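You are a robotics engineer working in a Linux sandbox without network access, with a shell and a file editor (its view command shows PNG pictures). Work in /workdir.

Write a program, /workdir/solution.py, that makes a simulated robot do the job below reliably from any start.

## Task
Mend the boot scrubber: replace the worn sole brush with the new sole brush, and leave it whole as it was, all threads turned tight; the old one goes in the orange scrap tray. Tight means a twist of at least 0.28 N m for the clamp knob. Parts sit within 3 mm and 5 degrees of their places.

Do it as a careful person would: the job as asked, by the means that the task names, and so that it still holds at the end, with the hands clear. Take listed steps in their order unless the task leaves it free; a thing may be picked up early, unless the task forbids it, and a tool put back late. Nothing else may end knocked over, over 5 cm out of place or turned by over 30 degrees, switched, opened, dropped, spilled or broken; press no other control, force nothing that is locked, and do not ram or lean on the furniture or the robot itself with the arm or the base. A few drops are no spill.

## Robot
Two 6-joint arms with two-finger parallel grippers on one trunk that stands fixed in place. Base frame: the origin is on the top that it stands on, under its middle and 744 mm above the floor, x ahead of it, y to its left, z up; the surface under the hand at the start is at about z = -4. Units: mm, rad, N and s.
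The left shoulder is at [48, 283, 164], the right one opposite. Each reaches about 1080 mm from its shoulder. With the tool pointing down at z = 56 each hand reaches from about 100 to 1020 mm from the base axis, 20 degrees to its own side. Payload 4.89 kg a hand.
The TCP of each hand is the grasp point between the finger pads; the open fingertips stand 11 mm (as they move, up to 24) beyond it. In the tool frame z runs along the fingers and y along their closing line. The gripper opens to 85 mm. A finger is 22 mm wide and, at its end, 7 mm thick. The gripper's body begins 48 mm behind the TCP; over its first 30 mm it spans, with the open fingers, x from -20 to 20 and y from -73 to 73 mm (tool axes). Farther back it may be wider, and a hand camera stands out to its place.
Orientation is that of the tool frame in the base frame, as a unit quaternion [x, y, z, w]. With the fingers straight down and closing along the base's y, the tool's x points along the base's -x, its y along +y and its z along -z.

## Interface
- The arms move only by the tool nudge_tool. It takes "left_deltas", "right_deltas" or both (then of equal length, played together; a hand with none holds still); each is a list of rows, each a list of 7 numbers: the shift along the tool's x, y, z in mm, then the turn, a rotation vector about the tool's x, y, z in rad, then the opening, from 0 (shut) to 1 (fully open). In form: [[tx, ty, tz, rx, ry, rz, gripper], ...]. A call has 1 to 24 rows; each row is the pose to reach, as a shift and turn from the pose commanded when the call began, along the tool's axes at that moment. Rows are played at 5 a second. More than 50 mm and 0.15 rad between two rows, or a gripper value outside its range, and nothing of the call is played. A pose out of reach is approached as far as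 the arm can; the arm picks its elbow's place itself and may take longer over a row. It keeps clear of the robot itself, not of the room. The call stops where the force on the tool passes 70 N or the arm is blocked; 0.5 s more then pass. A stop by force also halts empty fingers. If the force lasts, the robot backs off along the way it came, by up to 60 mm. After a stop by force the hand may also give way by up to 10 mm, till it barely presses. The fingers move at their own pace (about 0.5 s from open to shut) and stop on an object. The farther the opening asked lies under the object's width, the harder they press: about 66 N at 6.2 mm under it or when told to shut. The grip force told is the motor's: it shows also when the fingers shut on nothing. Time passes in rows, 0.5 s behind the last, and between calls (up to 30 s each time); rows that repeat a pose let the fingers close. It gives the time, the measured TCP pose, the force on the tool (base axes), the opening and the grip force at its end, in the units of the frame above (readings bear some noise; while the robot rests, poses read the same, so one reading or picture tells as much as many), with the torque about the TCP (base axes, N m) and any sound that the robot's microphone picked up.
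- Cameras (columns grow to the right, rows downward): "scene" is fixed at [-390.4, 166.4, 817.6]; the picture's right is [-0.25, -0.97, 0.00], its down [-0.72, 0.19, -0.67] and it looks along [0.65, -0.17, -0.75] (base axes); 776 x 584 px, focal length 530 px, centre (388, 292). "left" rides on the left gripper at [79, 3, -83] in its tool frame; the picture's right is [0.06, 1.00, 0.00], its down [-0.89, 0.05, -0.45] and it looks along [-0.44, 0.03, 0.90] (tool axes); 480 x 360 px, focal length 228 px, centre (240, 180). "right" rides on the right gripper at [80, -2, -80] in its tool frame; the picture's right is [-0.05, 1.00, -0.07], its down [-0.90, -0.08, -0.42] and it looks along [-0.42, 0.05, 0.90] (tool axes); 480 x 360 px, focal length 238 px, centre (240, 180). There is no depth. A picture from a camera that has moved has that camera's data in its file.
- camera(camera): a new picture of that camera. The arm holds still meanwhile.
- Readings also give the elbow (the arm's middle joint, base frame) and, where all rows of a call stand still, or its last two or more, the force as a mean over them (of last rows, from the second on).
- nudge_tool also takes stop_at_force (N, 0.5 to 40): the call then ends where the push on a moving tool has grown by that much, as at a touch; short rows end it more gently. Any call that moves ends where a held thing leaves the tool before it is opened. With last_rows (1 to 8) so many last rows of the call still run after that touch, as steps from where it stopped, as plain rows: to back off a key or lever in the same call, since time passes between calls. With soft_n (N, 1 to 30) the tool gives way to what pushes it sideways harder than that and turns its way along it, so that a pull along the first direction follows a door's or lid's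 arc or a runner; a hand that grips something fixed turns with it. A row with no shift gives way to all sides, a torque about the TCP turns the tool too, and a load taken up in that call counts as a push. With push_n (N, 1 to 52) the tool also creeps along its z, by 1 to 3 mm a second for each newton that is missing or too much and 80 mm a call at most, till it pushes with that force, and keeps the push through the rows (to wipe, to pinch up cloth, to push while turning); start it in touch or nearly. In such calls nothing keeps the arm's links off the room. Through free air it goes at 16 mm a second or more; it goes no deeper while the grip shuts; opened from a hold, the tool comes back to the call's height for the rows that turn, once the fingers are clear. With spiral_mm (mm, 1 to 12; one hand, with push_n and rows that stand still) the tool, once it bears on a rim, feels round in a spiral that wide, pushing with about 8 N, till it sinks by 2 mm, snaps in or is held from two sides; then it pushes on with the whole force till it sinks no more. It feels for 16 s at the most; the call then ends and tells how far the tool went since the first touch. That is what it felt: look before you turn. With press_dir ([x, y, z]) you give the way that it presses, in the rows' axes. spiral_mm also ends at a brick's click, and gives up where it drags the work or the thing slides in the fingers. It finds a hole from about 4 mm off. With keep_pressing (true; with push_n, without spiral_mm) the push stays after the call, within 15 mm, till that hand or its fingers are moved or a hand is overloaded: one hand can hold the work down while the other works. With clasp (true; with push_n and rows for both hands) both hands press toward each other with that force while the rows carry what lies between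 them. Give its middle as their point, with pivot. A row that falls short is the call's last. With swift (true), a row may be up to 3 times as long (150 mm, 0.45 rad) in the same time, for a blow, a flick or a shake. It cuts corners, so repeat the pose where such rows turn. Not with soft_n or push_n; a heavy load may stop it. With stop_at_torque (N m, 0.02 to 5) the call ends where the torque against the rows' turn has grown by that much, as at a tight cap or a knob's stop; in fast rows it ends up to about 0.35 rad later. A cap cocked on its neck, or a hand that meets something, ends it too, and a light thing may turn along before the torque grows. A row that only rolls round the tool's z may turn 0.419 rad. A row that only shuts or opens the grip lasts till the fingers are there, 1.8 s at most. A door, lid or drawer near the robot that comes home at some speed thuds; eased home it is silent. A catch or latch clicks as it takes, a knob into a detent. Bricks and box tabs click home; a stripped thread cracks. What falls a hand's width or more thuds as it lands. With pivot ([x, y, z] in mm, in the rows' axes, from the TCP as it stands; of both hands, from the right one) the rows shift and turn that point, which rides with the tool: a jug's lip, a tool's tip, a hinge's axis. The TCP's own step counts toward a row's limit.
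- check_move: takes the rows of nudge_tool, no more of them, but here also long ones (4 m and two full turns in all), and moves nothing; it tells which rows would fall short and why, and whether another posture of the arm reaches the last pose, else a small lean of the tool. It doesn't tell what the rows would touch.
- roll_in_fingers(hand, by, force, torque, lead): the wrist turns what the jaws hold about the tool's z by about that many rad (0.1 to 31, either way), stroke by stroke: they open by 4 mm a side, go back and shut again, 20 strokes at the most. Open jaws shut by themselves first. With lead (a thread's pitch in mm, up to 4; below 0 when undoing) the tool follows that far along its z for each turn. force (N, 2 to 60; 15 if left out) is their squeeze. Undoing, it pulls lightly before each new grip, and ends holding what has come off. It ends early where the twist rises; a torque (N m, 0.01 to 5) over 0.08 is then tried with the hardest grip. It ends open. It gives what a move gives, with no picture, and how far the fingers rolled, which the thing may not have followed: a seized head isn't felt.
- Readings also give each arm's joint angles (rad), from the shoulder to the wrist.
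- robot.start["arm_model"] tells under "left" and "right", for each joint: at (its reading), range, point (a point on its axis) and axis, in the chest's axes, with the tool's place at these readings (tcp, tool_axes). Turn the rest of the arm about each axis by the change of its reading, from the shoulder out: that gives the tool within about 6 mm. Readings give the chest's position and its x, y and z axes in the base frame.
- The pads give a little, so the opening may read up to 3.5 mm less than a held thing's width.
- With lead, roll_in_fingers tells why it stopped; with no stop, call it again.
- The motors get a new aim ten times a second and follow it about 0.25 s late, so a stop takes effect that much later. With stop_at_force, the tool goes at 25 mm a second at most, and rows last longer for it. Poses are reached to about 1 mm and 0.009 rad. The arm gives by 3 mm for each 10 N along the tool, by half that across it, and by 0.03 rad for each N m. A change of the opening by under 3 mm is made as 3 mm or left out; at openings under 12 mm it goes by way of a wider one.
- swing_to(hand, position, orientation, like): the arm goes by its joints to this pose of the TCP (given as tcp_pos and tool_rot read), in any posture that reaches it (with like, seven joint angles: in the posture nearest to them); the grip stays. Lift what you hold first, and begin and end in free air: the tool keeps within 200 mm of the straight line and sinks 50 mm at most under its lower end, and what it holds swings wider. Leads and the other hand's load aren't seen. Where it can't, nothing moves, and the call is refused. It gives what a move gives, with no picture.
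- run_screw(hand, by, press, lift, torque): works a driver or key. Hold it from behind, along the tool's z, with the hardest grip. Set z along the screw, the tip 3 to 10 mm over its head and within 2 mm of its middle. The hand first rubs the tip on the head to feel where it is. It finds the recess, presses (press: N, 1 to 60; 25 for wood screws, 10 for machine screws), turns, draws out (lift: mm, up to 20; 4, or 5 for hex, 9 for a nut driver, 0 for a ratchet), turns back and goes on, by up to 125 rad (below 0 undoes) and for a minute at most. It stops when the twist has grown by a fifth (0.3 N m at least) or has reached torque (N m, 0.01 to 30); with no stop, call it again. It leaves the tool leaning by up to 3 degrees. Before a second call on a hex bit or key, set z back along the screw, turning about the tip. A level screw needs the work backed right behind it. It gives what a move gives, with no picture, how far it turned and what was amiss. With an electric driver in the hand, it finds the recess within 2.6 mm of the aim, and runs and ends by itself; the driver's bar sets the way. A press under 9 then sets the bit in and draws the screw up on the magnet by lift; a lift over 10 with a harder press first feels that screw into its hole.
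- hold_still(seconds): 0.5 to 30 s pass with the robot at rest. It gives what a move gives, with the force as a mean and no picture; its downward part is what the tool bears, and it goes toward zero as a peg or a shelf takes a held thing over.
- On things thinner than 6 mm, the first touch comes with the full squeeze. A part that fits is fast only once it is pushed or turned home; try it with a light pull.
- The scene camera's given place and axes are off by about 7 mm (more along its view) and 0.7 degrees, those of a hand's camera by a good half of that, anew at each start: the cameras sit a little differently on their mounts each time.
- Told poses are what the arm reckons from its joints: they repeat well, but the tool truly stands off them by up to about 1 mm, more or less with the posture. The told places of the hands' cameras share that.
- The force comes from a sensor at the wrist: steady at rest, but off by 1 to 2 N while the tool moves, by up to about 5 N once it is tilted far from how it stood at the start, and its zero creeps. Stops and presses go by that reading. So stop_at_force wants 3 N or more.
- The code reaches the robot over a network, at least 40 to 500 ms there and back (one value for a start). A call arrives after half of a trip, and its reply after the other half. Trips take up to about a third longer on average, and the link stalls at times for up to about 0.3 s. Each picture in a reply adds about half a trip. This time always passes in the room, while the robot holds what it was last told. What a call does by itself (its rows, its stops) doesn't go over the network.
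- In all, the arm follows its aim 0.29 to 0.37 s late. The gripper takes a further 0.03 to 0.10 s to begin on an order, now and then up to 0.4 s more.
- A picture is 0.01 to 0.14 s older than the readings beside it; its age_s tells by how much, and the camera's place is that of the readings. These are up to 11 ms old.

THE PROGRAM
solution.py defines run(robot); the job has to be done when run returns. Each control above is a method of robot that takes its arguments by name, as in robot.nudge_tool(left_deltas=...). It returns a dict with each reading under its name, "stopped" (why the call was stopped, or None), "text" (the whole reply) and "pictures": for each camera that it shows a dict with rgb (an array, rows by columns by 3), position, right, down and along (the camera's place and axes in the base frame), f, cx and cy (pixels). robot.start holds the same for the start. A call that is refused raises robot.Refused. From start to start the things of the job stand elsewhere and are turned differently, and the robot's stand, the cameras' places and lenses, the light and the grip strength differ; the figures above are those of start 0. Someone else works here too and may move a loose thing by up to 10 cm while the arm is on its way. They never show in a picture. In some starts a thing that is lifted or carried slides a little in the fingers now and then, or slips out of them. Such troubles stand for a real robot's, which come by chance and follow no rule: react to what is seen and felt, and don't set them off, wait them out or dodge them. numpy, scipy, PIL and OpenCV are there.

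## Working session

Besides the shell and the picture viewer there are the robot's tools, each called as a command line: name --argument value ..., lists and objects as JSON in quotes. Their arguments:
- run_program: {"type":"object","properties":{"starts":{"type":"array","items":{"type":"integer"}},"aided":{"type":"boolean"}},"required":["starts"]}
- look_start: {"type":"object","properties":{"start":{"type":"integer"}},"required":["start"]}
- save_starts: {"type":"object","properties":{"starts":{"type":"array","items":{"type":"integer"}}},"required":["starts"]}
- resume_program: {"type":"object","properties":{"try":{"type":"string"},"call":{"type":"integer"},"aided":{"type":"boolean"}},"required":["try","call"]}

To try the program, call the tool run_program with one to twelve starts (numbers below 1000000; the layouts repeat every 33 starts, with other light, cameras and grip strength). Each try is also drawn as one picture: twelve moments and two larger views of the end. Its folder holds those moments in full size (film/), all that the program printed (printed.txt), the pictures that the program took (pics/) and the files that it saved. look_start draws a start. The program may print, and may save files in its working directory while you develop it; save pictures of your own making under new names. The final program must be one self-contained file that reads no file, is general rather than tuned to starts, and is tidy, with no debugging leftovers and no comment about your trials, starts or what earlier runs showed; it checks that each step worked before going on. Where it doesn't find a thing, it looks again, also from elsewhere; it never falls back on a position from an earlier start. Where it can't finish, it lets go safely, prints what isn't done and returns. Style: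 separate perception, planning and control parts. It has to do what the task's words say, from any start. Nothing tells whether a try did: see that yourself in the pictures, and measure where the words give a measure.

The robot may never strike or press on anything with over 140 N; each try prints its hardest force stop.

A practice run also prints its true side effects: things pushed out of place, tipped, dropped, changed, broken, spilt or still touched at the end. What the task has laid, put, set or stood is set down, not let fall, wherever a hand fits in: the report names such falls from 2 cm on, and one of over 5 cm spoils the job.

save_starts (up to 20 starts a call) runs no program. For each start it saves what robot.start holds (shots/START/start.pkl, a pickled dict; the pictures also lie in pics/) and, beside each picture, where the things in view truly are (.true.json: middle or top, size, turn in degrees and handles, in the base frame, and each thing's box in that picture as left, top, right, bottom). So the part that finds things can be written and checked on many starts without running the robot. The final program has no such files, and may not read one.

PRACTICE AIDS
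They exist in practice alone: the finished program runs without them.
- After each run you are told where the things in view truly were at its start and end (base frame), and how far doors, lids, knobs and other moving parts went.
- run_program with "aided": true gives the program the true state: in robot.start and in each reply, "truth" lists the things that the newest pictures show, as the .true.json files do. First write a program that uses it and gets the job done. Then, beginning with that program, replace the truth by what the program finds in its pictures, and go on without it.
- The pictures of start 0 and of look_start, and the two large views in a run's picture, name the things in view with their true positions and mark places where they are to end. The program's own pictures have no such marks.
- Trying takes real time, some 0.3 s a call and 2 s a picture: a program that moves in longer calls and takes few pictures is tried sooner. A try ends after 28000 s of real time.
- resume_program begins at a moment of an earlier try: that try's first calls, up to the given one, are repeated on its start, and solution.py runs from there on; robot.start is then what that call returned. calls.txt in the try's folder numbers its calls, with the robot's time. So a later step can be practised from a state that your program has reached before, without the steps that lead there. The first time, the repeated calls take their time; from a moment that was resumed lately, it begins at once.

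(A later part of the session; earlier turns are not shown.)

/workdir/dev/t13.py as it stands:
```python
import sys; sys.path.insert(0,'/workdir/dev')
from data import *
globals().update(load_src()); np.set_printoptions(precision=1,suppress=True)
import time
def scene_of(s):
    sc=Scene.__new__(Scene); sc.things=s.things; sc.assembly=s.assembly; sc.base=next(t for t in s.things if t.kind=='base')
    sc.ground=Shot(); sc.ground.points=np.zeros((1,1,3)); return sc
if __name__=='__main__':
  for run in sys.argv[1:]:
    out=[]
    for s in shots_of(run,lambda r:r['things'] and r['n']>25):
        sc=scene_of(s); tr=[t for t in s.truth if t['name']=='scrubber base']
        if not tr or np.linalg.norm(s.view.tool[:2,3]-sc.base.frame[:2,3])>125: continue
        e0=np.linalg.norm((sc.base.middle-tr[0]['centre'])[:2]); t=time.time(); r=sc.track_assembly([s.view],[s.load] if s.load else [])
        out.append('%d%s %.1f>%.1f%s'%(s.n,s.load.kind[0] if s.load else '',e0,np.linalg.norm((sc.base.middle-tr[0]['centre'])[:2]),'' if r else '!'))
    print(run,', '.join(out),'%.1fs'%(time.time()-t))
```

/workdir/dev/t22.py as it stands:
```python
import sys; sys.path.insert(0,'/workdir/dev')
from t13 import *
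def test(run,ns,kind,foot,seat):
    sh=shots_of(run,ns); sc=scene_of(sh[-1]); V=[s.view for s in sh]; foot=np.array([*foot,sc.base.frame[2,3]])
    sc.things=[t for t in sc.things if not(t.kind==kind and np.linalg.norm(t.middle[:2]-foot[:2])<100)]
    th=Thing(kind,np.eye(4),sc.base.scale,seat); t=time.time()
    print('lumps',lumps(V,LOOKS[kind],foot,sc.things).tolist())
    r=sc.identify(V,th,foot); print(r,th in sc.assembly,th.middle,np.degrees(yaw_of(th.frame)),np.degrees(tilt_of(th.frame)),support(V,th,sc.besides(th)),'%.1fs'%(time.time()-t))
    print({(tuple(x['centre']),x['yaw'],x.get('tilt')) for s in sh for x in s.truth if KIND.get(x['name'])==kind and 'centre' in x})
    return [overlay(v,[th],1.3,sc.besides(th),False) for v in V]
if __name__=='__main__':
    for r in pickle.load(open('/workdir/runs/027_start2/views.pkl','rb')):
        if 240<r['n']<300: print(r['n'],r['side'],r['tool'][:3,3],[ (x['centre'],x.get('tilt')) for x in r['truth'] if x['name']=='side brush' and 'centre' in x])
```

```bash
cd /workdir && cat src/d_planner.py
```

```text
@dataclass
class Handling:
    """How a kind of part is moved.

    It is approached from the hover height, sinks by the depth from the rim or
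    stud top into its seat, and may seem to stop short of that by the slack.
    """
    weight: float
    hover: float
    depth: float
    slack: float


HANDLING = {
    "knob": Handling(0.5, 50, STUD_TOP - KNOB_SEAT - THREAD_LENGTH, 5),
    "side brush": Handling(5.5, 125, STUD_TOP - BLOCK_SEAT, 7),
    "frame": Handling(3.5, 135, STUD_TOP - FRAME_SEAT, 14),
    "worn brush": Handling(2.5, 100, FRAME_SEAT - POCKET_FLOOR, 4),
    "new brush": Handling(2.5, 100, FRAME_SEAT - POCKET_FLOOR, 4),
}


@dataclass
class Grip:
    """A way to hold a thing: the tool's pose in the thing's frame, the width between the pads, and how awkward it is."""
    tool: np.ndarray
    width: float
    cost: float

    @property
    def opening(self):
        return min(self.width + 13, FULL_OPENING)

    @property
    def release(self):
        return min(self.width + 7, FULL_OPENING)

    def fits(self, width):
        return max(self.width - 6, 0.8) < width < self.width + 5


def grips_of(thing):
    """The ways to take an upright part from above."""
    scale = thing.scale

    def grip(x, y, tips, width, yaw, pitch, cost):
        rotation = pointing_down(yaw, pitch)
        lowest = np.array([x, y, tips + 11 * abs(np.sin(pitch))])
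        return Grip(pose(lowest - rotation[:, 2] * fingertip_reach(width), rotation), width, cost)

    if thing.kind == "knob":
        return [grip(0, 0, 6 * scale, 39 * scale, yaw, 0, 0) for yaw in np.arange(12) * np.pi / 6]
    if thing.kind == "side brush":
        return [grip(0, 0, 63 * scale + 3, 38 * scale, yaw, pitch, 400 * abs(pitch))
                for yaw in (-np.pi / 2, np.pi / 2) for pitch in (0, 0.25, -0.25)]
    if thing.kind == "frame":
        return [grip(x * scale, -68.5 * scale, 9 * scale, 3 * scale, yaw, pitch, 3 * abs(x) + 400 * abs(pitch))
                for x in (0, -16, 16, -32, 32, -48, 48) for yaw in (0, np.pi) for pitch in (0, 0.3, -0.3)]
    return [grip(x, 0, 2.5, 52 * scale, yaw, pitch, 5 * abs(x) + 400 * abs(pitch - 0.25))
            for x in (0, -20, 20) for yaw in (0, np.pi) for pitch in (0.25, 0, 0.5, -0.25)]


# The slabs of each part that the pads can pinch, each with the index of the axis across which.
SOLE_SLABS = [(box("wood", 70, 26, (0, 14)), 1), (box("wood", 40, 19, (0, 39)), 2)]
SLABS = {
    "worn brush": SOLE_SLABS,
    "new brush": SOLE_SLABS,
    "frame": [(SHAPES["frame"][0], 1)],
    "side brush": [(box("wood", 19, 55, (62, 80)), 0), (box("wood", 19, 55, (0, 30)), 0),
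                   (SHAPES["side brush"][0], 2), (SHAPES["side brush"][1], 2)],
    "knob": [(box("grey", 4, 19.5, (9, 24)).placed(flat_pose(0, 0, 0, yaw)), 1) for yaw in np.arange(6) * np.pi / 6],
}


def any_grips(thing):
    """The ways to pinch a part from any side but below, for when it lies awkwardly."""
    pad = grid(np.arange(-10, 11, 2), np.arange(-33, 0, 2), 0).reshape(-1, 3)[:, [0, 2, 1]]
    middle, upward, foot, grips = thing.at(np.eye(4)).middle, thing.frame[2, :3], thing.points(1e3)[:, 2].min(), {}
    for (slab, axis), angle, sign in itertools.product(SLABS[thing.kind], np.arange(24) * np.pi / 12, (1, -1)):
        slab = slab.placed(np.eye(4), thing.scale)
        across, first, second = np.roll(np.eye(3), -axis, 0)
        along, width = np.cos(angle) * first + np.sin(angle) * second, 2 * slab.half[axis]
        axes = np.column_stack([np.cross(sign * across, along), sign * across, along])
        lean = np.arccos(np.clip(-upward @ slab.frame[:3, :3] @ along, -1, 1))
        if lean > 1.2 or width > FULL_OPENING - 6:
            continue
        for u, v in itertools.product(np.linspace(-1, 1, 5), repeat=2):
            tool = slab.frame @ pose((u * first + v * second) * slab.half + (5 - fingertip_reach(width)) * along, axes)
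            tool = shifted(tool, max(0, foot + 2 - lowest_point(thing.frame @ tool, width)) * upward)
            contact = apply(tool, pad + fingertip_reach(width) * Z)
            contact = contact[slab.distance(contact) < 0]
            if len(contact) > 14:
                lever = np.abs(np.cross(contact.mean(0) - middle, [Z, upward]) @ tool[:3, 1]).max()
                cost = 5 * lever + 300 * lean + 5000 / len(contact) + 10 * max(0, width - 60)
                grips[tuple(tool.round(1).flat)] = Grip(tool, width, cost)
    return list(grips.values())


def way_out(tool, laden=False):
    """The way in which a hand leaves a grip, with or without the part: steeply, or along the fingers if they lean far."""
    if tool[2, 2] > -0.85:
        return -tool[:3, 2]
    return Z if laden else unit(Z - tool[2, 1] * tool[:3, 1])


def thinned(options, count):
    """The first few options and ever fewer of the later ones."""
    return [options[k - 1] for k in np.unique(np.geomspace(1, len(options) + 1, count).astype(int))[:-1]]


@dataclass
class Transfer:
    """A plan to move a part: which arm takes it how, and to which of the targets it goes."""
    arm: object
    grip: Grip
    target: np.ndarray
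    targets: list


class Planner:
    """Finds grips, places and routes that keep the arms clear of the scene and of each other."""
    TRAVEL_GAP, TRAVEL_HEIGHT = 14.0, 95.0

    def __init__(self, scene, arms):
        self.scene, self.arms, self.booked = scene, arms, {}
        self.resting = {arm: self.reachable_rests(arm) for arm in arms}

    def rival(self, arm):
        return next(other for other in self.arms if other is not arm)

    def clearance(self, arm, tools, opening, load=None, touching=(), rival=None):
        """The least free gap at each tool pose.  The load (a thing in the tool frame) may meet the touching things."""
        kinematics, ground = arm.kinematics, self.scene.ground
        balls, reached = arm.spheres(tools, opening, load)
        bare = kinematics.LINKS + len(hand_spheres(opening))
        if rival is None:
            rival = self.rival(arm).body()[:kinematics.COLUMN]
        padding = np.outer(np.arange(balls.shape[1]) < bare, (0, 0, 0, 1))
        gaps = [np.where(reached, np.inf, -np.inf), sphere_gaps(balls + 25 * padding, rival),
                sphere_gaps(balls[:, kinematics.FOREARM:bare], balls[:, :kinematics.UPPER_ARM]) - 28,
                sphere_gaps((balls + 10 * padding)[:, kinematics.LINKS:], balls[:, :kinematics.FOREARM])]
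        gaps += [np.linalg.norm((np.array(tools) - tool) * (60, 60, 60, 1), axis=(1, 2)) - 20 for tool in arm.refused]
        balls[:, :kinematics.LINKS, 3] += 10
        balls = balls[:, kinematics.COLUMN:]
        bare -= kinematics.COLUMN
        gaps.append((ground.wall - 10 - balls[..., :3] @ ground.backward - balls[..., 3]).min(1))
        gaps.append((balls[..., 2] - balls[..., 3] - ground.height)[:, :bare if touching else None].min(1))
        for thing in self.scene.things:
            gaps.append(thing.gaps(balls[:, :bare] if thing in touching else balls).min(1))
        return np.min(gaps, 0)

    def reserved(self, arm, tool, above, load):
        """The room that an arm needs to come down on a pose from the one above and, up at the knobs, to roll there."""
        rolls = np.arange(6) * np.pi / 3 if tool[2, 3] > self.scene.ground.height + KNOB_SEAT else [0]
        tools = [above] + [tool @ flat_pose(0, 0, 0, roll) for roll in rolls]
        return np.concatenate([*arm.spheres(tools[:2], FULL_OPENING, load)[0], *arm.spheres(tools[1:], FULL_OPENING)[0]])

    def can_dip(self, arm, start, part, grip, touching, laden):
        """Whether the hand can get to its grip on the part and away again, laden one way and empty the other."""
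        tool, load, rises = part.frame @ grip.tool, part.at(inverse(grip.tool)), np.linspace(0, HANDLING[part.kind].hover, 9)
        full, empty = ([shifted(tool, rise * way) for rise in rises] for way in (Z if laden else way_out(tool, True), way_out(tool)))
        opening = grip.release if laden else grip.opening
        with self.scene.without([part]):
            if self.clearance(arm, full, grip.width, load, [part, *touching]).min() < 0.5:
                return False
        return bool(self.clearance(arm, empty, opening).min() > 0.5
                    and any(self.rests(self.rival(arm), self.reserved(arm, tool, full[-1], load)))
                    and self.route(arm, start, (full if laden else empty)[-1], opening, load if laden else None, None))

    def effort(self, arm, tool):
        """How unwelcome a pose is to an arm: far from its base, near its wrist's limit, or close to its own upper arm."""
        roll = arm.kinematics.solve(tool)[0][0, 5]
        balls = arm.spheres(tool, FULL_OPENING)[0][0]
        squeeze = sphere_gaps(balls[Kinematics.LINKS:], balls[:Kinematics.UPPER_ARM])
        return (0.5 * np.linalg.norm(tool[:2, 3] - arm.kinematics.base[:2]) + 20 * abs(roll) + 300 * max(0, abs(roll) - 2.5)
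                + 3 * max(0, 70 - squeeze))

    def pickups(self, arm, part, grips):
        """Of these grips, some with which the arm can lift the part where it is, the best first."""
        hull = np.pad(part.hull_points(), ((0, 0), (0, 1)))
        touching = [thing for thing in self.scene.things if thing.gaps(hull).min() < 8 or {part, thing} <= {*self.scene.assembly}]
        free = []
        for opening in {grip.opening for grip in grips}:
            some = [grip for grip in grips if grip.opening == opening]
            free += itertools.compress(some, self.clearance(arm, [part.frame @ grip.tool for grip in some], opening) > 0.5)
        free.sort(key=lambda grip: grip.cost + self.effort(arm, part.frame @ grip.tool))
        return (grip for grip in thinned(free, 60) if self.can_dip(arm, arm.aim, part, grip, touching, laden=False))

    def delivery(self, arm, start, part, grip, targets, touching):
        """The first of the targets to which the arm can bring the part with this grip."""
        with self.scene.without([part]):
            free = self.clearance(arm, [target @ grip.tool for target in targets], grip.release) > 0.5
            return next((target for target in itertools.compress(targets, free)
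                         if self.can_dip(arm, start, part.at(target), grip, touching, laden=True)), None)

    def transfer(self, part, targets, touching=(), grips=None):
        """The easiest way to move the part to one of the targets; None if there is none."""
        options = []
        for arm in self.arms if targets else ():
            for grip in self.pickups(arm, part, grips_of(part) if grips is None else grips):
                tool = part.frame @ grip.tool
                start = shifted(tool, HANDLING[part.kind].hover * way_out(tool, laden=True))
                target = self.delivery(arm, start, part, grip, targets, touching)
                if target is not None:
                    cost = grip.cost + sum(self.effort(arm, frame @ grip.tool) for frame in (part.frame, target))
                    options.append((cost + gap_between(part.frame, target)[0], Transfer(arm, grip, target, targets)))
                    break
        return min(options, key=lambda option: option[0])[1] if options else None

    def parking(self, part, near, tip=0 * Z):
        """Poses on the bare table with room around them, the best first."""
        ground = self.scene.ground
        taken = self.scene.besides(part) + [other.at(frame) for other, frame in self.booked.items() if other is not part]
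        spaces = ground.room(~ground.footprints(taken)), ground.room(ground.top)
        spots = ground.points[::5, ::5][ground.bare[::5, ::5]]
        options = []
        for yaw in np.arange(12) * np.pi / 6:
            laid = part.laid(np.zeros(3), turn(yaw * Z) @ turn(tip))
            cells = ground.cells(spots[:, None] + laid.points(30))
            bare, (apart, inland) = ground.bare[cells].mean(1), (space[cells].min(1) for space in spaces)
            costs = np.linalg.norm(spots - near, axis=1) + 9 * np.maximum(80 - apart, 0) + 4 * np.maximum(70 - inland, 0)
            costs += 25 * gap_between(laid.frame, part.frame)[1] + 1500 * (1 - bare) + np.maximum(200 - spots[:, 0], 0)
            options += [(costs[k], shifted(laid.frame, spots[k])) for k in np.flatnonzero((apart > 12) & (bare > 0.6) & (inland > 15))]
        return [frame for _, frame in thinned(sorted(options, key=lambda option: option[0]), 150)]

    def book_parking(self, parts):
        """Keep room for a stack of parts, given from the bottom up, so that the upper ones leave some for the lower."""
        for index, part in enumerate(parts):
            with self.scene.without(parts[index + 1:]):
                plan = self.transfer(part, self.parking(part, part.frame[:3, 3]))
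            if plan:
                self.booked[part] = plan.target

    def stopovers(self, part, targets, touching):
        """Some upright poses on the table from which the part could be moved on to a target."""
        with self.scene.without([part]):
            return [frame for frame in self.parking(part, part.frame[:3, 3]) if self.transfer(part.at(frame), targets, touching)]

    def detour(self, part, targets, touching):
        """A move with any grip to a stopover; failing that, one that leaves the part as nearly upright as can be."""
        grips, tilt, upward = any_grips(part), tilt_of(part.frame), part.frame[2, :3]
        axis = unit(np.cross(upward, Z)) if tilt < 2.8 else np.eye(3)[SHAPES[part.kind][0].half.argmax()]
        for left in np.arange(0, max(tilt - 0.8, 0.1), 0.17):
            laid = part.laid(np.zeros(3), turn(left * axis)).frame
            usable = [grip for grip in grips if (laid @ grip.tool)[2, 2] < -0.3 and lowest_point(laid @ grip.tool, grip.width) > 0.5]
            if usable:
                places = self.parking(part, part.frame[:3, 3], left * axis) if tilt > 0.3 else self.stopovers(part, targets, touching)
                plan = self.transfer(part, places, grips=usable)
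                if plan:
                    return plan
        return None

    def roll_range(self, arm, centre, opening):
        """The widest range of yaws through which the upright hand can roll about a point."""
        yaws = yaw_of(arm.kinematics.tools(arm.kinematics.solve(pose(centre, pointing_down(0)))[0] * [1, 1, 1, 1, 1, 0])[0])
        yaws = yaws + np.pi + np.arange(-28, 29) / 10
        with self.scene.without(self.scene.assembly):
            free = self.clearance(arm, [pose(centre, pointing_down(yaw)) for yaw in yaws], opening) > 6
        room = ndimage.distance_transform_edt(np.pad(free, 1))[1:-1]
        half = (room.max() - 1) / 10
        return yaws[room.argmax()] - half, yaws[room.argmax()] + half

    def ascent(self, arm, tool, height, opening, load, rival):
        """Poses from this one straight up to the height, or as far as the arm gets freely."""
        tools = [tool] + straight_line(tool, shifted(tool, max(height - tool[2, 3], 0) * Z), 15)
        gaps = self.clearance(arm, tools, opening, load, rival=rival)
        free = np.append(gaps >= min(self.TRAVEL_GAP, gaps[0] - 2), False)
        return tools[:free.argmin()]

    def route(self, arm, start, goal, opening, load, rival):
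        """Legs of tool poses to the goal: up, round by the joints, and down.  None if there is no free way."""
        if coincide(start, goal):
            return [[goal]]
        hang = max(end[2, 3] - arm.spheres(end, opening, load)[0][0, Kinematics.LINKS:, 2].min() for end in (start, goal))
        lowest = self.scene.ground.height + hang + self.TRAVEL_HEIGHT * (gap_between(start, goal)[0] > 30)
        widest, best = 0.0, None
        for drawn_in, rise in itertools.product((False, True), (0, 50, 100, 160, 230, 310)):
            up, down = (self.ascent(arm, end, lowest + rise, opening, load, rival) for end in (start, goal))
            swing = arm.kinematics.swing(up[-1], down[-1], drawn_in)
            gaps = self.clearance(arm, swing, opening, load, rival=rival)
            if gaps.min() > widest:
                widest, best = gaps.min(), [up, swing, down[::-1]]
            if best and gaps.min() >= min(self.TRAVEL_GAP, gaps[0] - 1, gaps[-1] - 1):
                break
        return best

    def reachable_rests(self, arm):
        """Poses high up round an arm's base to which it can swing."""
        base, sign = arm.kinematics.base, arm.kinematics.sign
        rests = [pose(np.append(base[:2], height) + turn(bearing * Z) @ (reach * X), pointing_down(bearing - sign * np.pi / 4))
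                 for height, reach in ((400, 300), (600, 330)) for bearing in sign * np.array([-0.2, 0.3, 0.8, 1.3, 1.8, -0.6, -1.0, 2.3, -1.4])]
        return [rest for rest in rests if self.clearance(arm, [rest], FULL_OPENING).min() > self.TRAVEL_GAP
                and self.route(arm, arm.aim, rest, FULL_OPENING, None, None)]

    def rests(self, arm, reserved):
        """Poses in which an arm can wait clear of the reserved spheres, each with the arm's own spheres."""
        for rest in sorted(self.resting[arm], key=lambda rest: not coincide(arm.aim, rest)):
            body = arm.spheres(rest, arm.opening, arm.load)[0][0]
            if sphere_gaps(body[Kinematics.COLUMN:], reserved) > 30:
                yield rest, body

    def journey(self, arm, goal, opening, reserved):
        """Three routes: this arm steps back if it must, the other one leaves the reserved spheres, this one goes to the goal."""
        other = self.rival(arm)
        for start, body in itertools.chain([(arm.aim, arm.body())], itertools.islice(self.rests(arm, other.body()), 3)):
            back = self.route(arm, arm.aim, start, opening, arm.load, other.body())
            for rest, waiting in itertools.islice(self.rests(other, reserved), 6 if back else 0):
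                aside = self.route(other, other.aim, rest, other.opening, other.load, body)
                onward = aside and self.route(arm, start, goal, opening, arm.load, waiting)
                if onward:
                    return back, aside, onward
        return None

    def viewpoints(self, arms, target, distance, yaws=np.arange(8) * np.pi / 4):
        """Arms and tool poses from which a hand camera sees the surroundings of a point, the best first."""
        around = target + 8 * Z + grid((-60, 0, 60), (-60, 0, 60), 0).reshape(-1, 3)
        solids = [solid for thing in self.scene.things for solid in thing.solids()]
        options = []
        for arm, yaw, pitch, scale in itertools.product(arms, yaws, (0.2, 0.55, -0.1), (1, 1.3)):
            rotation = pointing_down(yaw, pitch)
            eye = target - rotation @ unit(np.array([-0.3, 0, 0.95])) * distance * scale
            tool = pose(eye - rotation @ (80, 0, -81), rotation)
            if self.clearance(arm, [tool], FULL_OPENING).min() > self.TRAVEL_GAP:
                rays, reach = unit(around - eye), np.linalg.norm(around - eye, axis=1)
                own = arm.spheres(tool, FULL_OPENING)[0][0, :Kinematics.FOREARM]
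                hidden = blocked(eye, rays, own, reach) | (cast(solids, eye, rays)[0] < reach - 60)
                cost = 1500 * hidden.mean() + 300 * (scale + abs(pitch - 0.2)) + self.effort(arm, tool)
                options.append((cost, arm, tool, np.column_stack([np.linspace(eye, target, 8), np.linspace(0, 30, 8)])))
        return [option[1:] for option in sorted(options, key=lambda option: option[0])]
```

```bash
cd /workdir && cat src/g_job.py; cat dev/t23.py; cat dev/debug.py
```

```text
class Mender:
    """Does the job: takes the scrubber apart, swaps the sole brush and builds it up again."""
    SURVEY = (((330, 170, 390), 0.0), ((250, 230, 410), 0.45), ((300, 170, 490), 0.2), ((330, 240, 390), -0.25))
    ATTEMPTS = 9

    def __init__(self, robot):
        self.link = Link(robot)
        self.arms = [Arm(self.link, side) for side in SIDES]
        self.scene = self.planner = None
        self.to_do = ["take the scrubber apart", "put the worn brush in the tray", "fit the new brush",
                      "put the scrubber together and tighten the knobs"]

    # Looking

    def look(self, arm):
        picture = self.link.call("camera", camera=arm.side)["pictures"][arm.side]
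        body = np.concatenate([other.body()[:Kinematics.FOREARM if other is arm else None] for other in self.arms])
        return View(picture, arm.lens, arm.tool, arm.width, body + (0, 0, 0, 11))

    def look_at(self, target, distance, arms=None, **options):
        """Take a free hand to where it sees the target, and a picture from there; None if there is no such place."""
        arms = [arm for arm in arms or self.arms if arm.load is None]
        for arm, tool, sight in self.planner.viewpoints(arms, target, distance, **options)[:4]:
            if self.go(arm, tool, FULL_OPENING, sight):
                return self.look(arm)
        return None

    def overview(self):
        """Look from high up till the table, the leaflet and the scrubber are found."""
        move_together(self.link, self.arms, [shifted(arm.tool, max(400 - arm.tool[2, 3], 0) * Z) for arm in self.arms])
        views = []
        for left_over, (position, pitch) in zip(range(len(self.SURVEY))[::-1], self.SURVEY):
            move_together(self.link, self.arms, [pose(np.multiply(position, (1, arm.kinematics.sign, 1)), pointing_down(0, pitch))
                                                 for arm in self.arms])
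            views += [self.look(arm) for arm in self.arms]
            try:
                if len(views) > len(self.arms):
                    return Scene(views, needs_leaflet=left_over > 0), views
            except Trouble as trouble:
                print(f"Looking again: {trouble}.")
        raise Trouble("the scrubber is nowhere to be seen")

    def survey(self):
        """Find the tray and the new brush as well, and calibrate both hand cameras on the scrubber."""
        scene, views = self.overview()
        self.scene, self.planner = scene, Planner(scene, self.arms)
        tray, brush = Thing("tray", np.eye(4)), Thing("new brush", np.eye(4))
        scene.discover(views, tray)
        for arm, yaws in itertools.product(self.arms, ((1.2, 1.6, 2.0), (-1.2, -1.6, -2.0))):
            views += filter(None, [self.look_at(scene.base.middle, 240, [arm], yaws=yaws)])
        scene.refit_assembly(views[2:], calibrate=True)
        brush.scale = scene.base.scale
        for thing in (tray, brush):
            if not scene.discover(views, thing):
                self.find(thing, views)
        return tray, brush

    def look_around(self, spot):
        """Views of a spot from three sides."""
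        views = (self.look_at(spot + 40 * Z, 270, yaws=side + np.array([0, -0.5, 0.5])) for side in (0, 2.1, -2.1))
        return list(filter(None, views))

    def find(self, thing, views, spots=()):
        """Look closely for a thing at these spots, then where its colours show, then where no view has reached."""
        scene, views, examined, visited = self.scene, list(views), [], []
        scene.remove(thing)

        def first_new(candidates, done):
            return [spot for spot in candidates if all(np.linalg.norm(spot - other) > 80 for other in done)][:1]

        for _ in range(12):
            likely = first_new([*spots, *scene.hints(views, thing)], examined)
            if likely:
                examined += likely
                close = self.look_around(likely[0])
                if close and scene.identify(close, thing, likely[0]):
                    return
                views += close
            else:
                hidden = first_new(scene.hiding_places(views), visited)
                if not hidden:
                    break
                visited += hidden
                views += filter(None, [self.look_at(hidden[0], 330)])
        raise Trouble(f"the {thing.kind} is nowhere to be seen")

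    def find_again(self, thing):
        self.find(thing, [], [np.append(thing.middle[:2], self.scene.ground.height)])

    # Moving parts

    def go(self, arm, goal, opening, reserved):
        """Take a hand to the goal, with the other arm out of its way; tell whether there was a way."""
        journey = self.planner.journey(arm, goal, arm.width if arm.load else opening, reserved)
        if journey is not None:
            back, aside, onward = journey
            arm.travel(back, opening)
            self.planner.rival(arm).travel(aside)
            arm.travel(onward, opening)
        return journey is not None

    def hover(self, arm, tool, height, opening):
        """Take a hand to this height above a pose."""
        goal = shifted(tool, height * (Z if arm.part else way_out(tool)))
        if not self.go(arm, goal, opening, self.planner.reserved(arm, tool, goal, arm.load)):
            raise Trouble(f"there is no free way for the {arm.side} arm")

    def reach_for(self, part, arm, grip):
        """Bring the open fingers round a part, looking at it on the way; return the force felt in free air."""
        scene, height = self.scene, HANDLING[part.kind].hover
        planned, tool = part.frame, part.frame @ grip.tool
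        way = way_out(tool)
        wide = self.planner.clearance(arm, [shifted(tool, height * way)], FULL_OPENING).min() > 5
        self.hover(arm, tool, height, FULL_OPENING if wide else grip.opening)
        if not scene.track([self.look(arm)], part):
            raise Trouble(f"the {part.kind} is not where it was")
        part.frame, seen = part.like(planned), part.middle
        goal = shifted(tool, seen - part.at(planned).middle) if part.kind == "knob" else part.frame @ grip.tool
        if not coincide(goal, tool, 13):
            raise Trouble(f"the {part.kind} has been moved")
        clear = ((part.points(1e3) - goal[:3, 3]) @ way).max() + 8 + fingertip_reach(grip.opening)
        arm.settle(shifted(goal, clear * way), grip.opening)
        free_force = arm.reading("force")
        if arm.move(goal, stride=5, stop_at_force=7):
            raise Trouble(f"the fingers met something on their way to the {part.kind}")
        if part not in scene.assembly and scene.track([self.look(arm)], part) and np.linalg.norm(part.middle - seen) > 8:
            raise Trouble(f"the {part.kind} has been moved")
        return free_force

    def take(self, part, arm, grip):
        """Grip a part and lift it clear; a knob on its stud is unscrewed first."""
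        scene, handling = self.scene, HANDLING[part.kind]
        free_force = self.reach_for(part, arm, grip)
        if part in scene.assembly and part.kind == "knob":
            self.knob_turner(arm, grip, free_force).undo()
        squeeze(arm, grip)
        scene.remove(part)
        arm.part, arm.grip = part, grip
        way = way_out(part.frame @ grip.tool, laden=True)
        freed, lifted = (shifted(arm.aim, rise * way) for rise in (handling.depth * part.scale + 4, handling.hover))
        on_table = part.frame[2, 3] < scene.ground.height + 4 and tilt_of(part.frame) < 0.05
        if not on_table and arm.move(freed, stride=5, stop_at_force=handling.weight + 25):
            raise Trouble(f"the {part.kind} sticks")
        arm.move(lifted)

    def knob_turner(self, arm, grip, free_force):
        low, high = self.planner.roll_range(arm, arm.aim[:3, 3], grip.opening)
        if high - low < 0.5:
            raise Trouble("there is no room to turn the knob")
        return KnobTurner(arm, grip, (low, high), free_force)

    def line_up(self, arm, places, host):
        """Hold the part over one of its places, and see there how it hangs and where the host stands."""
        scene, part = self.scene, arm.part
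        for _ in range(3):
            target = self.planner.delivery(arm, arm.aim, part, arm.grip, places(), scene.parts_of(host))
            if target is None:
                break
            self.hover(arm, target @ arm.grip.tool, HANDLING[part.kind].hover, 0.0)
            view = self.look(arm)
            carried = scene.track_held(view, part.at(arm.tool @ arm.load.frame))
            arm.grip = replace(arm.grip, tool=inverse(carried.frame) @ arm.tool)
            if host is None:
                return target
            before = host.frame
            if not scene.track([view], host, [carried]) and host is not scene.base:
                scene.remove(host)
                raise Trouble(f"the {host.kind} is not where it was")
            if coincide(before, host.frame, 10):
                return host.frame @ inverse(before) @ target
        raise Trouble(f"the {part.kind} cannot be put down with this grip")

    def put(self, arm, places, host=None):
        """Bring the held part to one of its places and let go of it there."""
        scene, part, handling = self.scene, arm.part, HANDLING[arm.part.kind]
        mounting = host is scene.base
        target = self.line_up(arm, places, host)
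        tool = target @ arm.grip.tool
        arm.settle(shifted(tool, (handling.depth * part.scale + 10 if mounting else 45) * Z))
        free_force = arm.reading("force")
        if mounting:
            insert(arm, tool[2, 3])
            offset = (arm.tool - tool)[:3, 3] * (1, 1, 0)
            if np.linalg.norm(offset) > 4:
                scene.set_assembly([shifted(other.frame, offset) for other in scene.assembly])
                target = shifted(target, offset)
        elif not lower_onto(arm, tool[2, 3], handling.weight + 3, 10) or arm.tool[2, 3] > tool[2, 3] + handling.slack + 6:
            scene.ground.bare &= ~scene.ground.footprints([part.at(target)])
            raise Trouble(f"the {part.kind} found no proper footing")
        scene.add(part, target, mounting)
        arm.part = None
        if mounting and part.kind == "knob":
            grip = grips_of(part)[0]
            self.knob_turner(arm, grip, free_force).run_down((arm.grip.tool - grip.tool)[2, 3])
        arm.set_opening(arm.grip.release)
        arm.move(shifted(arm.aim, handling.hover * way_out(arm.aim)))
        if tilt_of(target) > 0.1 or not scene.track([self.look(arm)], part) or np.linalg.norm(part.middle - part.at(target).middle) > 15:
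            raise Trouble(f"the {part.kind} has not stayed as it was put")

    def back_off(self):
        """After trouble: lift the hands out of the work, and set down what they hold."""
        for arm in self.arms:
            arm.aim = arm.tool
            way = Z if arm.part else way_out(arm.aim)
            rises = np.arange(0, min(self.scene.ground.height + 260 - arm.aim[2, 3], 140), 10)
            rise = max((rise for rise in rises if arm.kinematics.solve(shifted(arm.aim, rise * way))[1]), default=0)
            if rise > 10 and arm.part is None:
                arm.set_opening(max(arm.opening, min(arm.width + 8, FULL_OPENING)))
            if rise > 10 and arm.move(shifted(arm.aim, rise * way), stride=5, stop_at_force=30):
                raise Trouble(f"the {arm.side} hand is caught")
            if arm.part:
                self.put(arm, lambda: self.planner.parking(arm.part, arm.aim[:3, 3]))

    def bring(self, part, places, host=None):
        """Move a part to one of its places, on the host or else on the table; try again after trouble."""
        scene, planner, troubled = self.scene, self.planner, False
        for _ in range(self.ATTEMPTS):
            try:
                if troubled:
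                    self.back_off()
                    self.find_again(part)
                    if host and host not in scene.things:
                        self.find_again(host)
                    if host and scene.holds(host, part):
                        return
                troubled = False
                plan = planner.transfer(part, places(), scene.parts_of(host))
                if plan:
                    self.take(part, plan.arm, plan.grip)
                    self.put(plan.arm, places, host)
                    return
                plan = planner.detour(part, places(), scene.parts_of(host))
                if plan is None:
                    raise Trouble(f"neither hand can take the {part.kind}")
                self.take(part, plan.arm, plan.grip)
                self.put(plan.arm, lambda: plan.targets)
            except Trouble as trouble:
                print(f"Trying again: {trouble}.")
                troubled = True
        raise Trouble(f"the {part.kind} could not be moved to its place")

    def park(self, part):
        origin = part.frame[:3, 3]
        self.bring(part, lambda: self.planner.parking(part, origin))

    def scrap(self, part, tray):
        self.bring(part, lambda: [tray.frame @ flat_pose(0, y, 4, yaw) for y in (0, -12, 12) for yaw in (-np.pi / 2, np.pi / 2)], tray)

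    def mount(self, part):
        lift = THREAD_LENGTH * (part.kind == "knob")
        self.bring(part, lambda: part.at(shifted(self.scene.seat_of(part), lift * Z)).alike(), self.scene.base)

    def mend(self):
        tray, new = self.survey()
        worn, *cover = self.scene.assembly[1:]
        new.seat = worn.seat
        self.planner.book_parking(cover)
        for part in reversed(cover):
            self.park(part)
            self.planner.booked.pop(part, None)
        self.to_do.pop(0)
        self.scrap(worn, tray)
        self.to_do.pop(0)
        self.mount(new)
        self.to_do.pop(0)
        for part in cover:
            self.mount(part)
        self.to_do.pop(0)

    def let_go(self, arm):
        """Lower the held part onto whatever is under it, and open the fingers."""
        arm.aim = arm.tool
        arm.feel(self.scene.ground.height - arm.aim[2, 3], HANDLING[arm.part.kind].weight + 3)
        arm.part = None
        arm.set_opening(arm.grip.release)

    def withdraw(self):
        """Set down whatever is held, and take the hands well clear."""
        for attempt in range(4 if self.planner else 0):
            try:
                for arm in self.arms:
                    if arm.part and attempt > 1:
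                        self.let_go(arm)
                self.back_off()
                for arm in self.arms:
                    for rest, body in self.planner.rests(arm, self.planner.rival(arm).body()):
                        if self.go(arm, rest, arm.opening, body):
                            break
                return
            except Trouble as trouble:
                print(f"While letting go: {trouble}.")


def run(robot):
    mender = Mender(robot)
    try:
        mender.mend()
    except Trouble as trouble:
        print(f"Stopped because {trouble}. Not done: {'; '.join(mender.to_do)}.")
    mender.withdraw()
"""Replays every identify of logged runs and lists the best hypotheses: t23.py [-n K] runs..."""
import sys; sys.path.insert(0,'/workdir/dev')
from t22 import *
import sol
def cases(run):
    L=open(f'/workdir/runs/{run}/log.txt').read().split('\n'); looks=[int(l[1:].split()[0]) for l in L if '] look' in l]
    for l in L:
        m=re.match(r'\[(\d+) \S+ identify (\w+) (\d) (seated)? ?(new brush|worn brush|side brush|\w+)',l)
        if m: yield [n for n in looks if n<=int(m[1])][-int(m[3]):],m[5]
def replay(run,ns,kind,top=4):
    sh=shots_of(run,ns); sc=scene_of(sh[-1]); V=[s.view for s in sh]
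    A=np.zeros((3,3)); b=np.zeros(3)
    foot=np.mean([v.eye+(v.tool[:3,:3]@[-0.3,0,0.95])*(sc.base.frame[2,3]+40-v.eye[2])/(v.tool[2,:3]@[-0.3,0,0.95]) for v in V],0)-40*Z
    seats=[s for k,s in SEATS if k==kind.replace('new','worn') and not any(t.seat is not None and np.allclose(t.seat,s) for t in sc.things if t.kind==kind)]
    th=Thing(kind,np.eye(4),sc.base.scale,seats[0]); t=time.time(); F=[]; f=sol.fitted
    def spy(views,thing,others,*a,**k): r=f(views,thing,others,*a,**k); F.append((r[1],others,'tilt' in k)); return r
    sol.fitted=spy; r=sc.identify(V,th,foot); sol.fitted=f
    tr=[x for s in sh for x in s.truth if KIND.get(x['name'])==kind and 'centre' in x]; tr=min(tr,key=lambda x:np.linalg.norm(x['centre']-foot)) if tr else {}
    print(run,ns[-1],kind,r,'seated'*(th in sc.assembly),th.middle,'%.0f %.0f'%(np.degrees(yaw_of(th.frame)),np.degrees(tilt_of(th.frame))),'TRUE',tr.get('centre'),tr.get('yaw'),tr.get('tilt'),'%.0fs'%(time.time()-t))
    rows=[(coverage(V,g,o),*support(V,g,o),g,free) for g,o,free in F]; seen=[]
    for c,s,n,g,free in sorted(rows,key=lambda r:-r[0]*r[1]):
        if len(seen)<top and not any(coincide(g.like(x),x,3) and fr==free for x,fr in seen):
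            seen.append((g.frame,free)); print('     cov %.0f sup %.2f/%.0f'%(c,s,n),g.middle,'%.0f %.0f'%(np.degrees(yaw_of(g.frame)),np.degrees(tilt_of(g.frame))),'low %.1f'%(g.points(1e3)[:,2].min()-foot[2]),'free'*free)
    return [overlay(v,[th],1.3,sc.besides(th),False) for v in V]
if __name__=='__main__':
    for a in sys.argv[1:]:
        run,*only=a.split(':')
        for ns,kind in cases(run):
            if not only or str(ns[-1]) in only: ims=replay(run,ns,kind)
    tile(ims,2)


# ---- development aids (appended by dev/build.py only) ----
import pickle as _pk, time as _tm, traceback as _tb
np.set_printoptions(precision=1, suppress=True, linewidth=200)
_LOG = []; _VIEWS = []; _S = {'n': 0, 'truth': [], 't': 0}
_NAME = {'base':'scrubber base','new brush':'new sole brush','worn brush':'worn sole brush','frame':'scraper frame','side brush':'side brush','knob':'clamp knob','tray':'scrap tray','leaflet':'scrubber leaflet'}
def _log(*a): _S.get('quiet') or _LOG.append(f"[{_S['n']} {_S['t']:.0f}s] " + ' '.join(str(x) for x in a))
_print = print
def print(*a): _log('PRINT', *a); _print(f"[{_S['n']}]", *a)
def _err(t):
    c = [x for x in _S['truth'] if x['name'] == _NAME.get(t.kind) and 'centre' in x]
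    if not c: return f"{t.kind} at {t.middle} yaw {np.degrees(yaw_of(t.frame)):.1f} tilt {np.degrees(tilt_of(t.frame)):.1f}"
    x = min(c, key=lambda x: np.linalg.norm(x['centre'] - t.middle))
    return f"{t.kind} err {t.middle - x['centre']} yaw {np.degrees(wrapped(yaw_of(t.frame) - np.radians(x['yaw']), 2*np.pi/SYMMETRY.get(t.kind,1))):.1f} tilt {np.degrees(tilt_of(t.frame)):.1f}/{x.get('tilt')} true {x['centre']} {x['yaw']}"
def _wrap(cls, name, before=None, after=None):
    f = getattr(cls, name)
    def g(self, *a, **k):
        if before: before(self, *a, **k)
        t = _tm.process_time(); r = f(self, *a, **k); _S['dt'] = _tm.process_time() - t
        if after: after(self, r, *a, **k)
        return r
    setattr(cls, name, g)
def _called(self, r, control, **k):
    _S['n'] += 1; _S['t'] = r.get('t', _S['t'])
    if control == 'camera':
        _S['truth'] = r.get('truth') or []; return
    for side in SIDES:
        if side + '_deltas' in k and control != 'check_move':
            rows = k[side + '_deltas']; o = {a: b for a, b in k.items() if 'deltas' not in a and a != 'press_dir'}
            extra = [l[:150] for l in r['text'].split('\n') if 'out of reach' in l or 'first touch' in l or 'ound' in l or 'heard' in l]
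            _log('  .', side[0], len(rows), np.array(rows[-1][:3]), f"rz {rows[-1][5]:.2f} g {rows[-1][6]*85:.0f}", o or '', '->', r[side+'_tcp_pos'], 'F', r.get(side+'_mean force', r[side+'_force']), 'T', r[side+'_torque'], 'w', r[side+'_width'], r[side+'_grip_force'], (r['stopped'] or '')[:45], *extra)
_wrap(Link, 'call', after=_called)
_vi = View.__init__
def _view(self, picture, lens, tool, opening, body):
    _vi(self, picture, lens, tool, opening, body); self.n = _S['n']; _S['last'] = dict(n=_S['n'], picture={k: v for k, v in picture.items() if k != 'rgb'}, tool=tool, opening=opening, body=np.float32(body), error=lens.error.copy(), colour=lens.table_colour.copy(), truth=_S['truth'])
View.__init__ = _view
def _looked(self, v, arm):
    d = _S['last']; d['side'] = arm.side; d['load'] = arm.part and (arm.load.kind, arm.load.frame, arm.load.scale)
    d['things'] = [(t.kind, t.frame, t.scale, t in self.scene.assembly, t.seat, t.stretch) for t in self.scene.things] if self.scene else []
    d['tools'] = [a.tool for a in self.arms]
    _VIEWS.append(d); _log('look', arm.side)
_wrap(Mender, 'look', after=_looked)
_wrap(Scene, 'track', after=lambda s, r, v, t, *a, **k: _log('track', r, _err(t), 'sup %.2f %.0f' % support(v, t, s.besides(t))))
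_wrap(Scene, 'discover', after=lambda s, r, v, t, *a, **k: _log('discover', r, _err(t), 'sup %.2f %.0f' % support(v, t, s.besides(t)), '%.1fs' % _S['dt']))
_wrap(Scene, 'identify', after=lambda s, r, v, t, *a, **k: _log('identify', r, len(v), 'seated' * (t in s.assembly), _err(t), 'sup %.2f %.0f' % support(v, t, s.besides(t)), '%.1fs' % _S['dt']))
_wrap(Planner, 'stopovers', before=lambda *a: _S.update(quiet=True), after=lambda s, r, *a: (_S.update(quiet=False), _log('stopovers', len(r))))
_wrap(Planner, 'detour', after=lambda s, r, p, *a: _log('DETOUR', p.kind, r and 'left %.0f' % np.degrees(tilt_of(r.target)), '%.1fs' % _S['dt']))
_wrap(Scene, 'track_assembly', after=lambda s, r, v, *a, **k: _log(' assembly', r, _err(s.base), 'len %.1f' % (290 * s.base.scale), 'sup %.2f %.0f' % support(v, s.base, s.besides(s.base))))
_wrap(Scene, 'track_held', after=lambda s, r, v, t: _log('held', _err(t).split('true')[0], *(('SLID', (r.middle - t.middle) @ v.tool[:3, :3], _err(r), 'sup %.2f %.0f' % support([v], r, s.things)) if r is not t else ())))
_wrap(Planner, 'transfer', after=lambda s, r, p, *a, **k: _log('PLAN', p.kind, r and (r.arm.side, r.grip.tool[:3, 3], 'cost %.0f' % r.grip.cost, 'to', r.target[:3, 3]), '%.1fs' % _S['dt']))
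_wrap(Planner, 'journey', after=lambda s, r, arm, goal, *a, **k: _log(' journey', arm.side, goal[:3, 3], r and [[len(l) for l in x] for x in r], '%.1fs' % _S['dt']))
_run = run
def run(robot):
    try: _run(robot)
    except Exception: _print(_tb.format_exc()[-900:])
    finally:
        open('log.txt', 'w').write('\n'.join(_LOG) + '\n'); _pk.dump(_VIEWS, open('views.pkl', 'wb'))
```

```bash
cd /workdir && cat dev/ed.py && cat dev/t22.py && cat dev/sim.py && cat dev/smoke.py && cat dev/build.py
```

```text
def sub(path, *pairs):
    p='/workdir/src/'+path if not path.startswith('/') else path; s=open(p).read()
    for a,b in zip(pairs[::2],pairs[1::2]):
        assert s.count(a)==1,(path,s.count(a),a[:80]); s=s.replace(a,b)
    open(p,'w').write(s)
def between(path,a,b,new):
    """replace from the start of a up to (not including) b (None: end of file)"""
    p='/workdir/src/'+path; s=open(p).read(); assert s.count(a)==1,(path,s.count(a),a)
    i=s.index(a); j=len(s) if b is None else s.index(b,i+1); open(p,'w').write(s[:i]+new+s[j:])
import sys; sys.path.insert(0,'/workdir/dev')
from t13 import *
def test(run,ns,kind,foot,seat):
    sh=shots_of(run,ns); sc=scene_of(sh[-1]); V=[s.view for s in sh]; foot=np.array([*foot,sc.base.frame[2,3]])
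    sc.things=[t for t in sc.things if not(t.kind==kind and np.linalg.norm(t.middle[:2]-foot[:2])<100)]
    th=Thing(kind,np.eye(4),sc.base.scale,seat); t=time.time()
    print('lumps',lumps(V,LOOKS[kind],foot,sc.things).tolist())
    r=sc.identify(V,th,foot); print(r,th in sc.assembly,th.middle,np.degrees(yaw_of(th.frame)),np.degrees(tilt_of(th.frame)),support(V,th,sc.besides(th)),'%.1fs'%(time.time()-t))
    print({(tuple(x['centre']),x['yaw'],x.get('tilt')) for s in sh for x in s.truth if KIND.get(x['name'])==kind and 'centre' in x})
    return [overlay(v,[th],1.3,sc.besides(th),False) for v in V]
if __name__=='__main__':
    for r in pickle.load(open('/workdir/runs/027_start2/views.pkl','rb')):
        if 240<r['n']<300: print(r['n'],r['side'],r['tool'][:3,3],[ (x['centre'],x.get('tilt')) for x in r['truth'] if x['name']=='side brush' and 'centre' in x])
"""Runs the job's planning on a surveyed scene with a make-believe robot: python3 dev/sim.py [-v] runs..."""
import sys,time; sys.path.insert(0,'/workdir/dev')
from data import *
globals().update(load_src()); import sol
V='-v' in sys.argv; np.set_printoptions(precision=0,suppress=True)
def fake_play(self,tools,openings=None,**o):
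    op=np.broadcast_to(self.opening if openings is None else openings,len(tools)); set_arm(self,tools[-1]); self.opening=float(op[-1])
    self.link.readings[self.side+'_width']=max(self.opening,self.grip.width if self.part else 0); ST['rows']+=len(tools)
    assert self.kinematics.solve(tools)[1].all(),'out of reach'
    return {'stopped':None}
sol.Arm.play=fake_play
def fake_squeeze(arm,grip): arm.opening=0.; arm.link.readings[arm.side+'_width']=grip.width
sol.squeeze=fake_squeeze
sol.lower_onto=lambda arm,h,*a:arm.play([shifted(arm.aim,(h-arm.aim[2,3])*Z)]) and True
sol.insert=lambda arm,h:sol.lower_onto(arm,h)
sol.KnobTurner.undo=sol.KnobTurner.run_down=lambda s,*a:ST['log'].append('(%.1f)'%(s.yaws[1]-s.yaws[0]))
sol.Mender.look=lambda s,a:None
sol.Mender.find_again=lambda s,t:tilt_of(t.frame)<0.6 and t not in s.scene.assembly and s.scene.add(t,t.laid(np.append(t.middle[:2],s.scene.ground.height),turn(yaw_of(t.frame)*Z)).frame)
sol.Scene.track=lambda *a,**k:True
sol.Scene.track_held=lambda s,v,t,*a:t
_take=sol.Mender.take
def take(s,part,arm,grip): ST['log'].append(f"{part.kind[:2]}:{arm.side[0]}{grip.cost:.0f}".rstrip('0') if grip.cost==0 else f"{part.kind[:2]}:{arm.side[0]}{grip.cost:.0f}"); _take(s,part,arm,grip)
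sol.Mender.take=take
_scrap=sol.Mender.scrap
def scrap(s,*a): ST['map']=map_of(s.scene,k=0.3); _scrap(s,*a)
sol.Mender.scrap=scrap
sol.print=lambda *a:ST['log'].append('['+' '.join(map(str,a))+']')
def simulate(run,change=None):
    global ST; ST={'rows':0,'log':[],'map':None}; t=time.time()
    m=Mender.__new__(Mender); m.to_do=[0]*9; recs=pickle.load(open(f'/workdir/runs/{run}/views.pkl','rb'))
    k=next(i for i,r in enumerate(recs) if any(x[0]=='new brush' for x in r['things']))
    m.scene,m.arms,m.planner=planning_of(run,k); m.link=m.arms[0].link
    for p,(_,seat) in zip(m.scene.assembly[1:],SEATS): p.seat=seat
    get=lambda k:next(t for t in m.scene.things if t.kind==k)
    if change: change(m)
    m.survey=lambda:(get('tray'),get('new brush'))
    try: m.mend(); ok='OK  '
    except (Trouble,AssertionError) as e: ok='FAIL'; ST['log'].append(str(e)); ST['map']=map_of(m.scene,k=0.3)
    print(run,ok,ST['rows'],'rows %.0fs'%(time.time()-t),' '.join(ST['log'])[:400],flush=True); return m,ST
if __name__=='__main__':
    maps=[simulate(r.split('/')[-1])[1]['map'] for r in sys.argv[1:] if r[0]!='-']
    tile(maps,4)
import sys; sys.path.insert(0,'/workdir/dev')
from data import *
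globals().update(load_src())
sh=shots_of('023_start3'); sc=Scene([s.view for s in sh[:4]]); print([t.kind for t in sc.things])
"""python3 dev/build.py [final] [extra files]: join src/*.py into solution.py (with the logging unless 'final')."""
import glob, sys
text=''.join(open(f).read() for f in sorted(glob.glob('/workdir/src/*.py')))
if 'final' not in sys.argv: text+=open('/workdir/dev/debug.py').read()+''.join(open(f).read() for f in sys.argv[1:])
compile(text,'solution.py','exec'); open('/workdir/solution.py','w').write(text); print(text.count('\n'),'lines')
```

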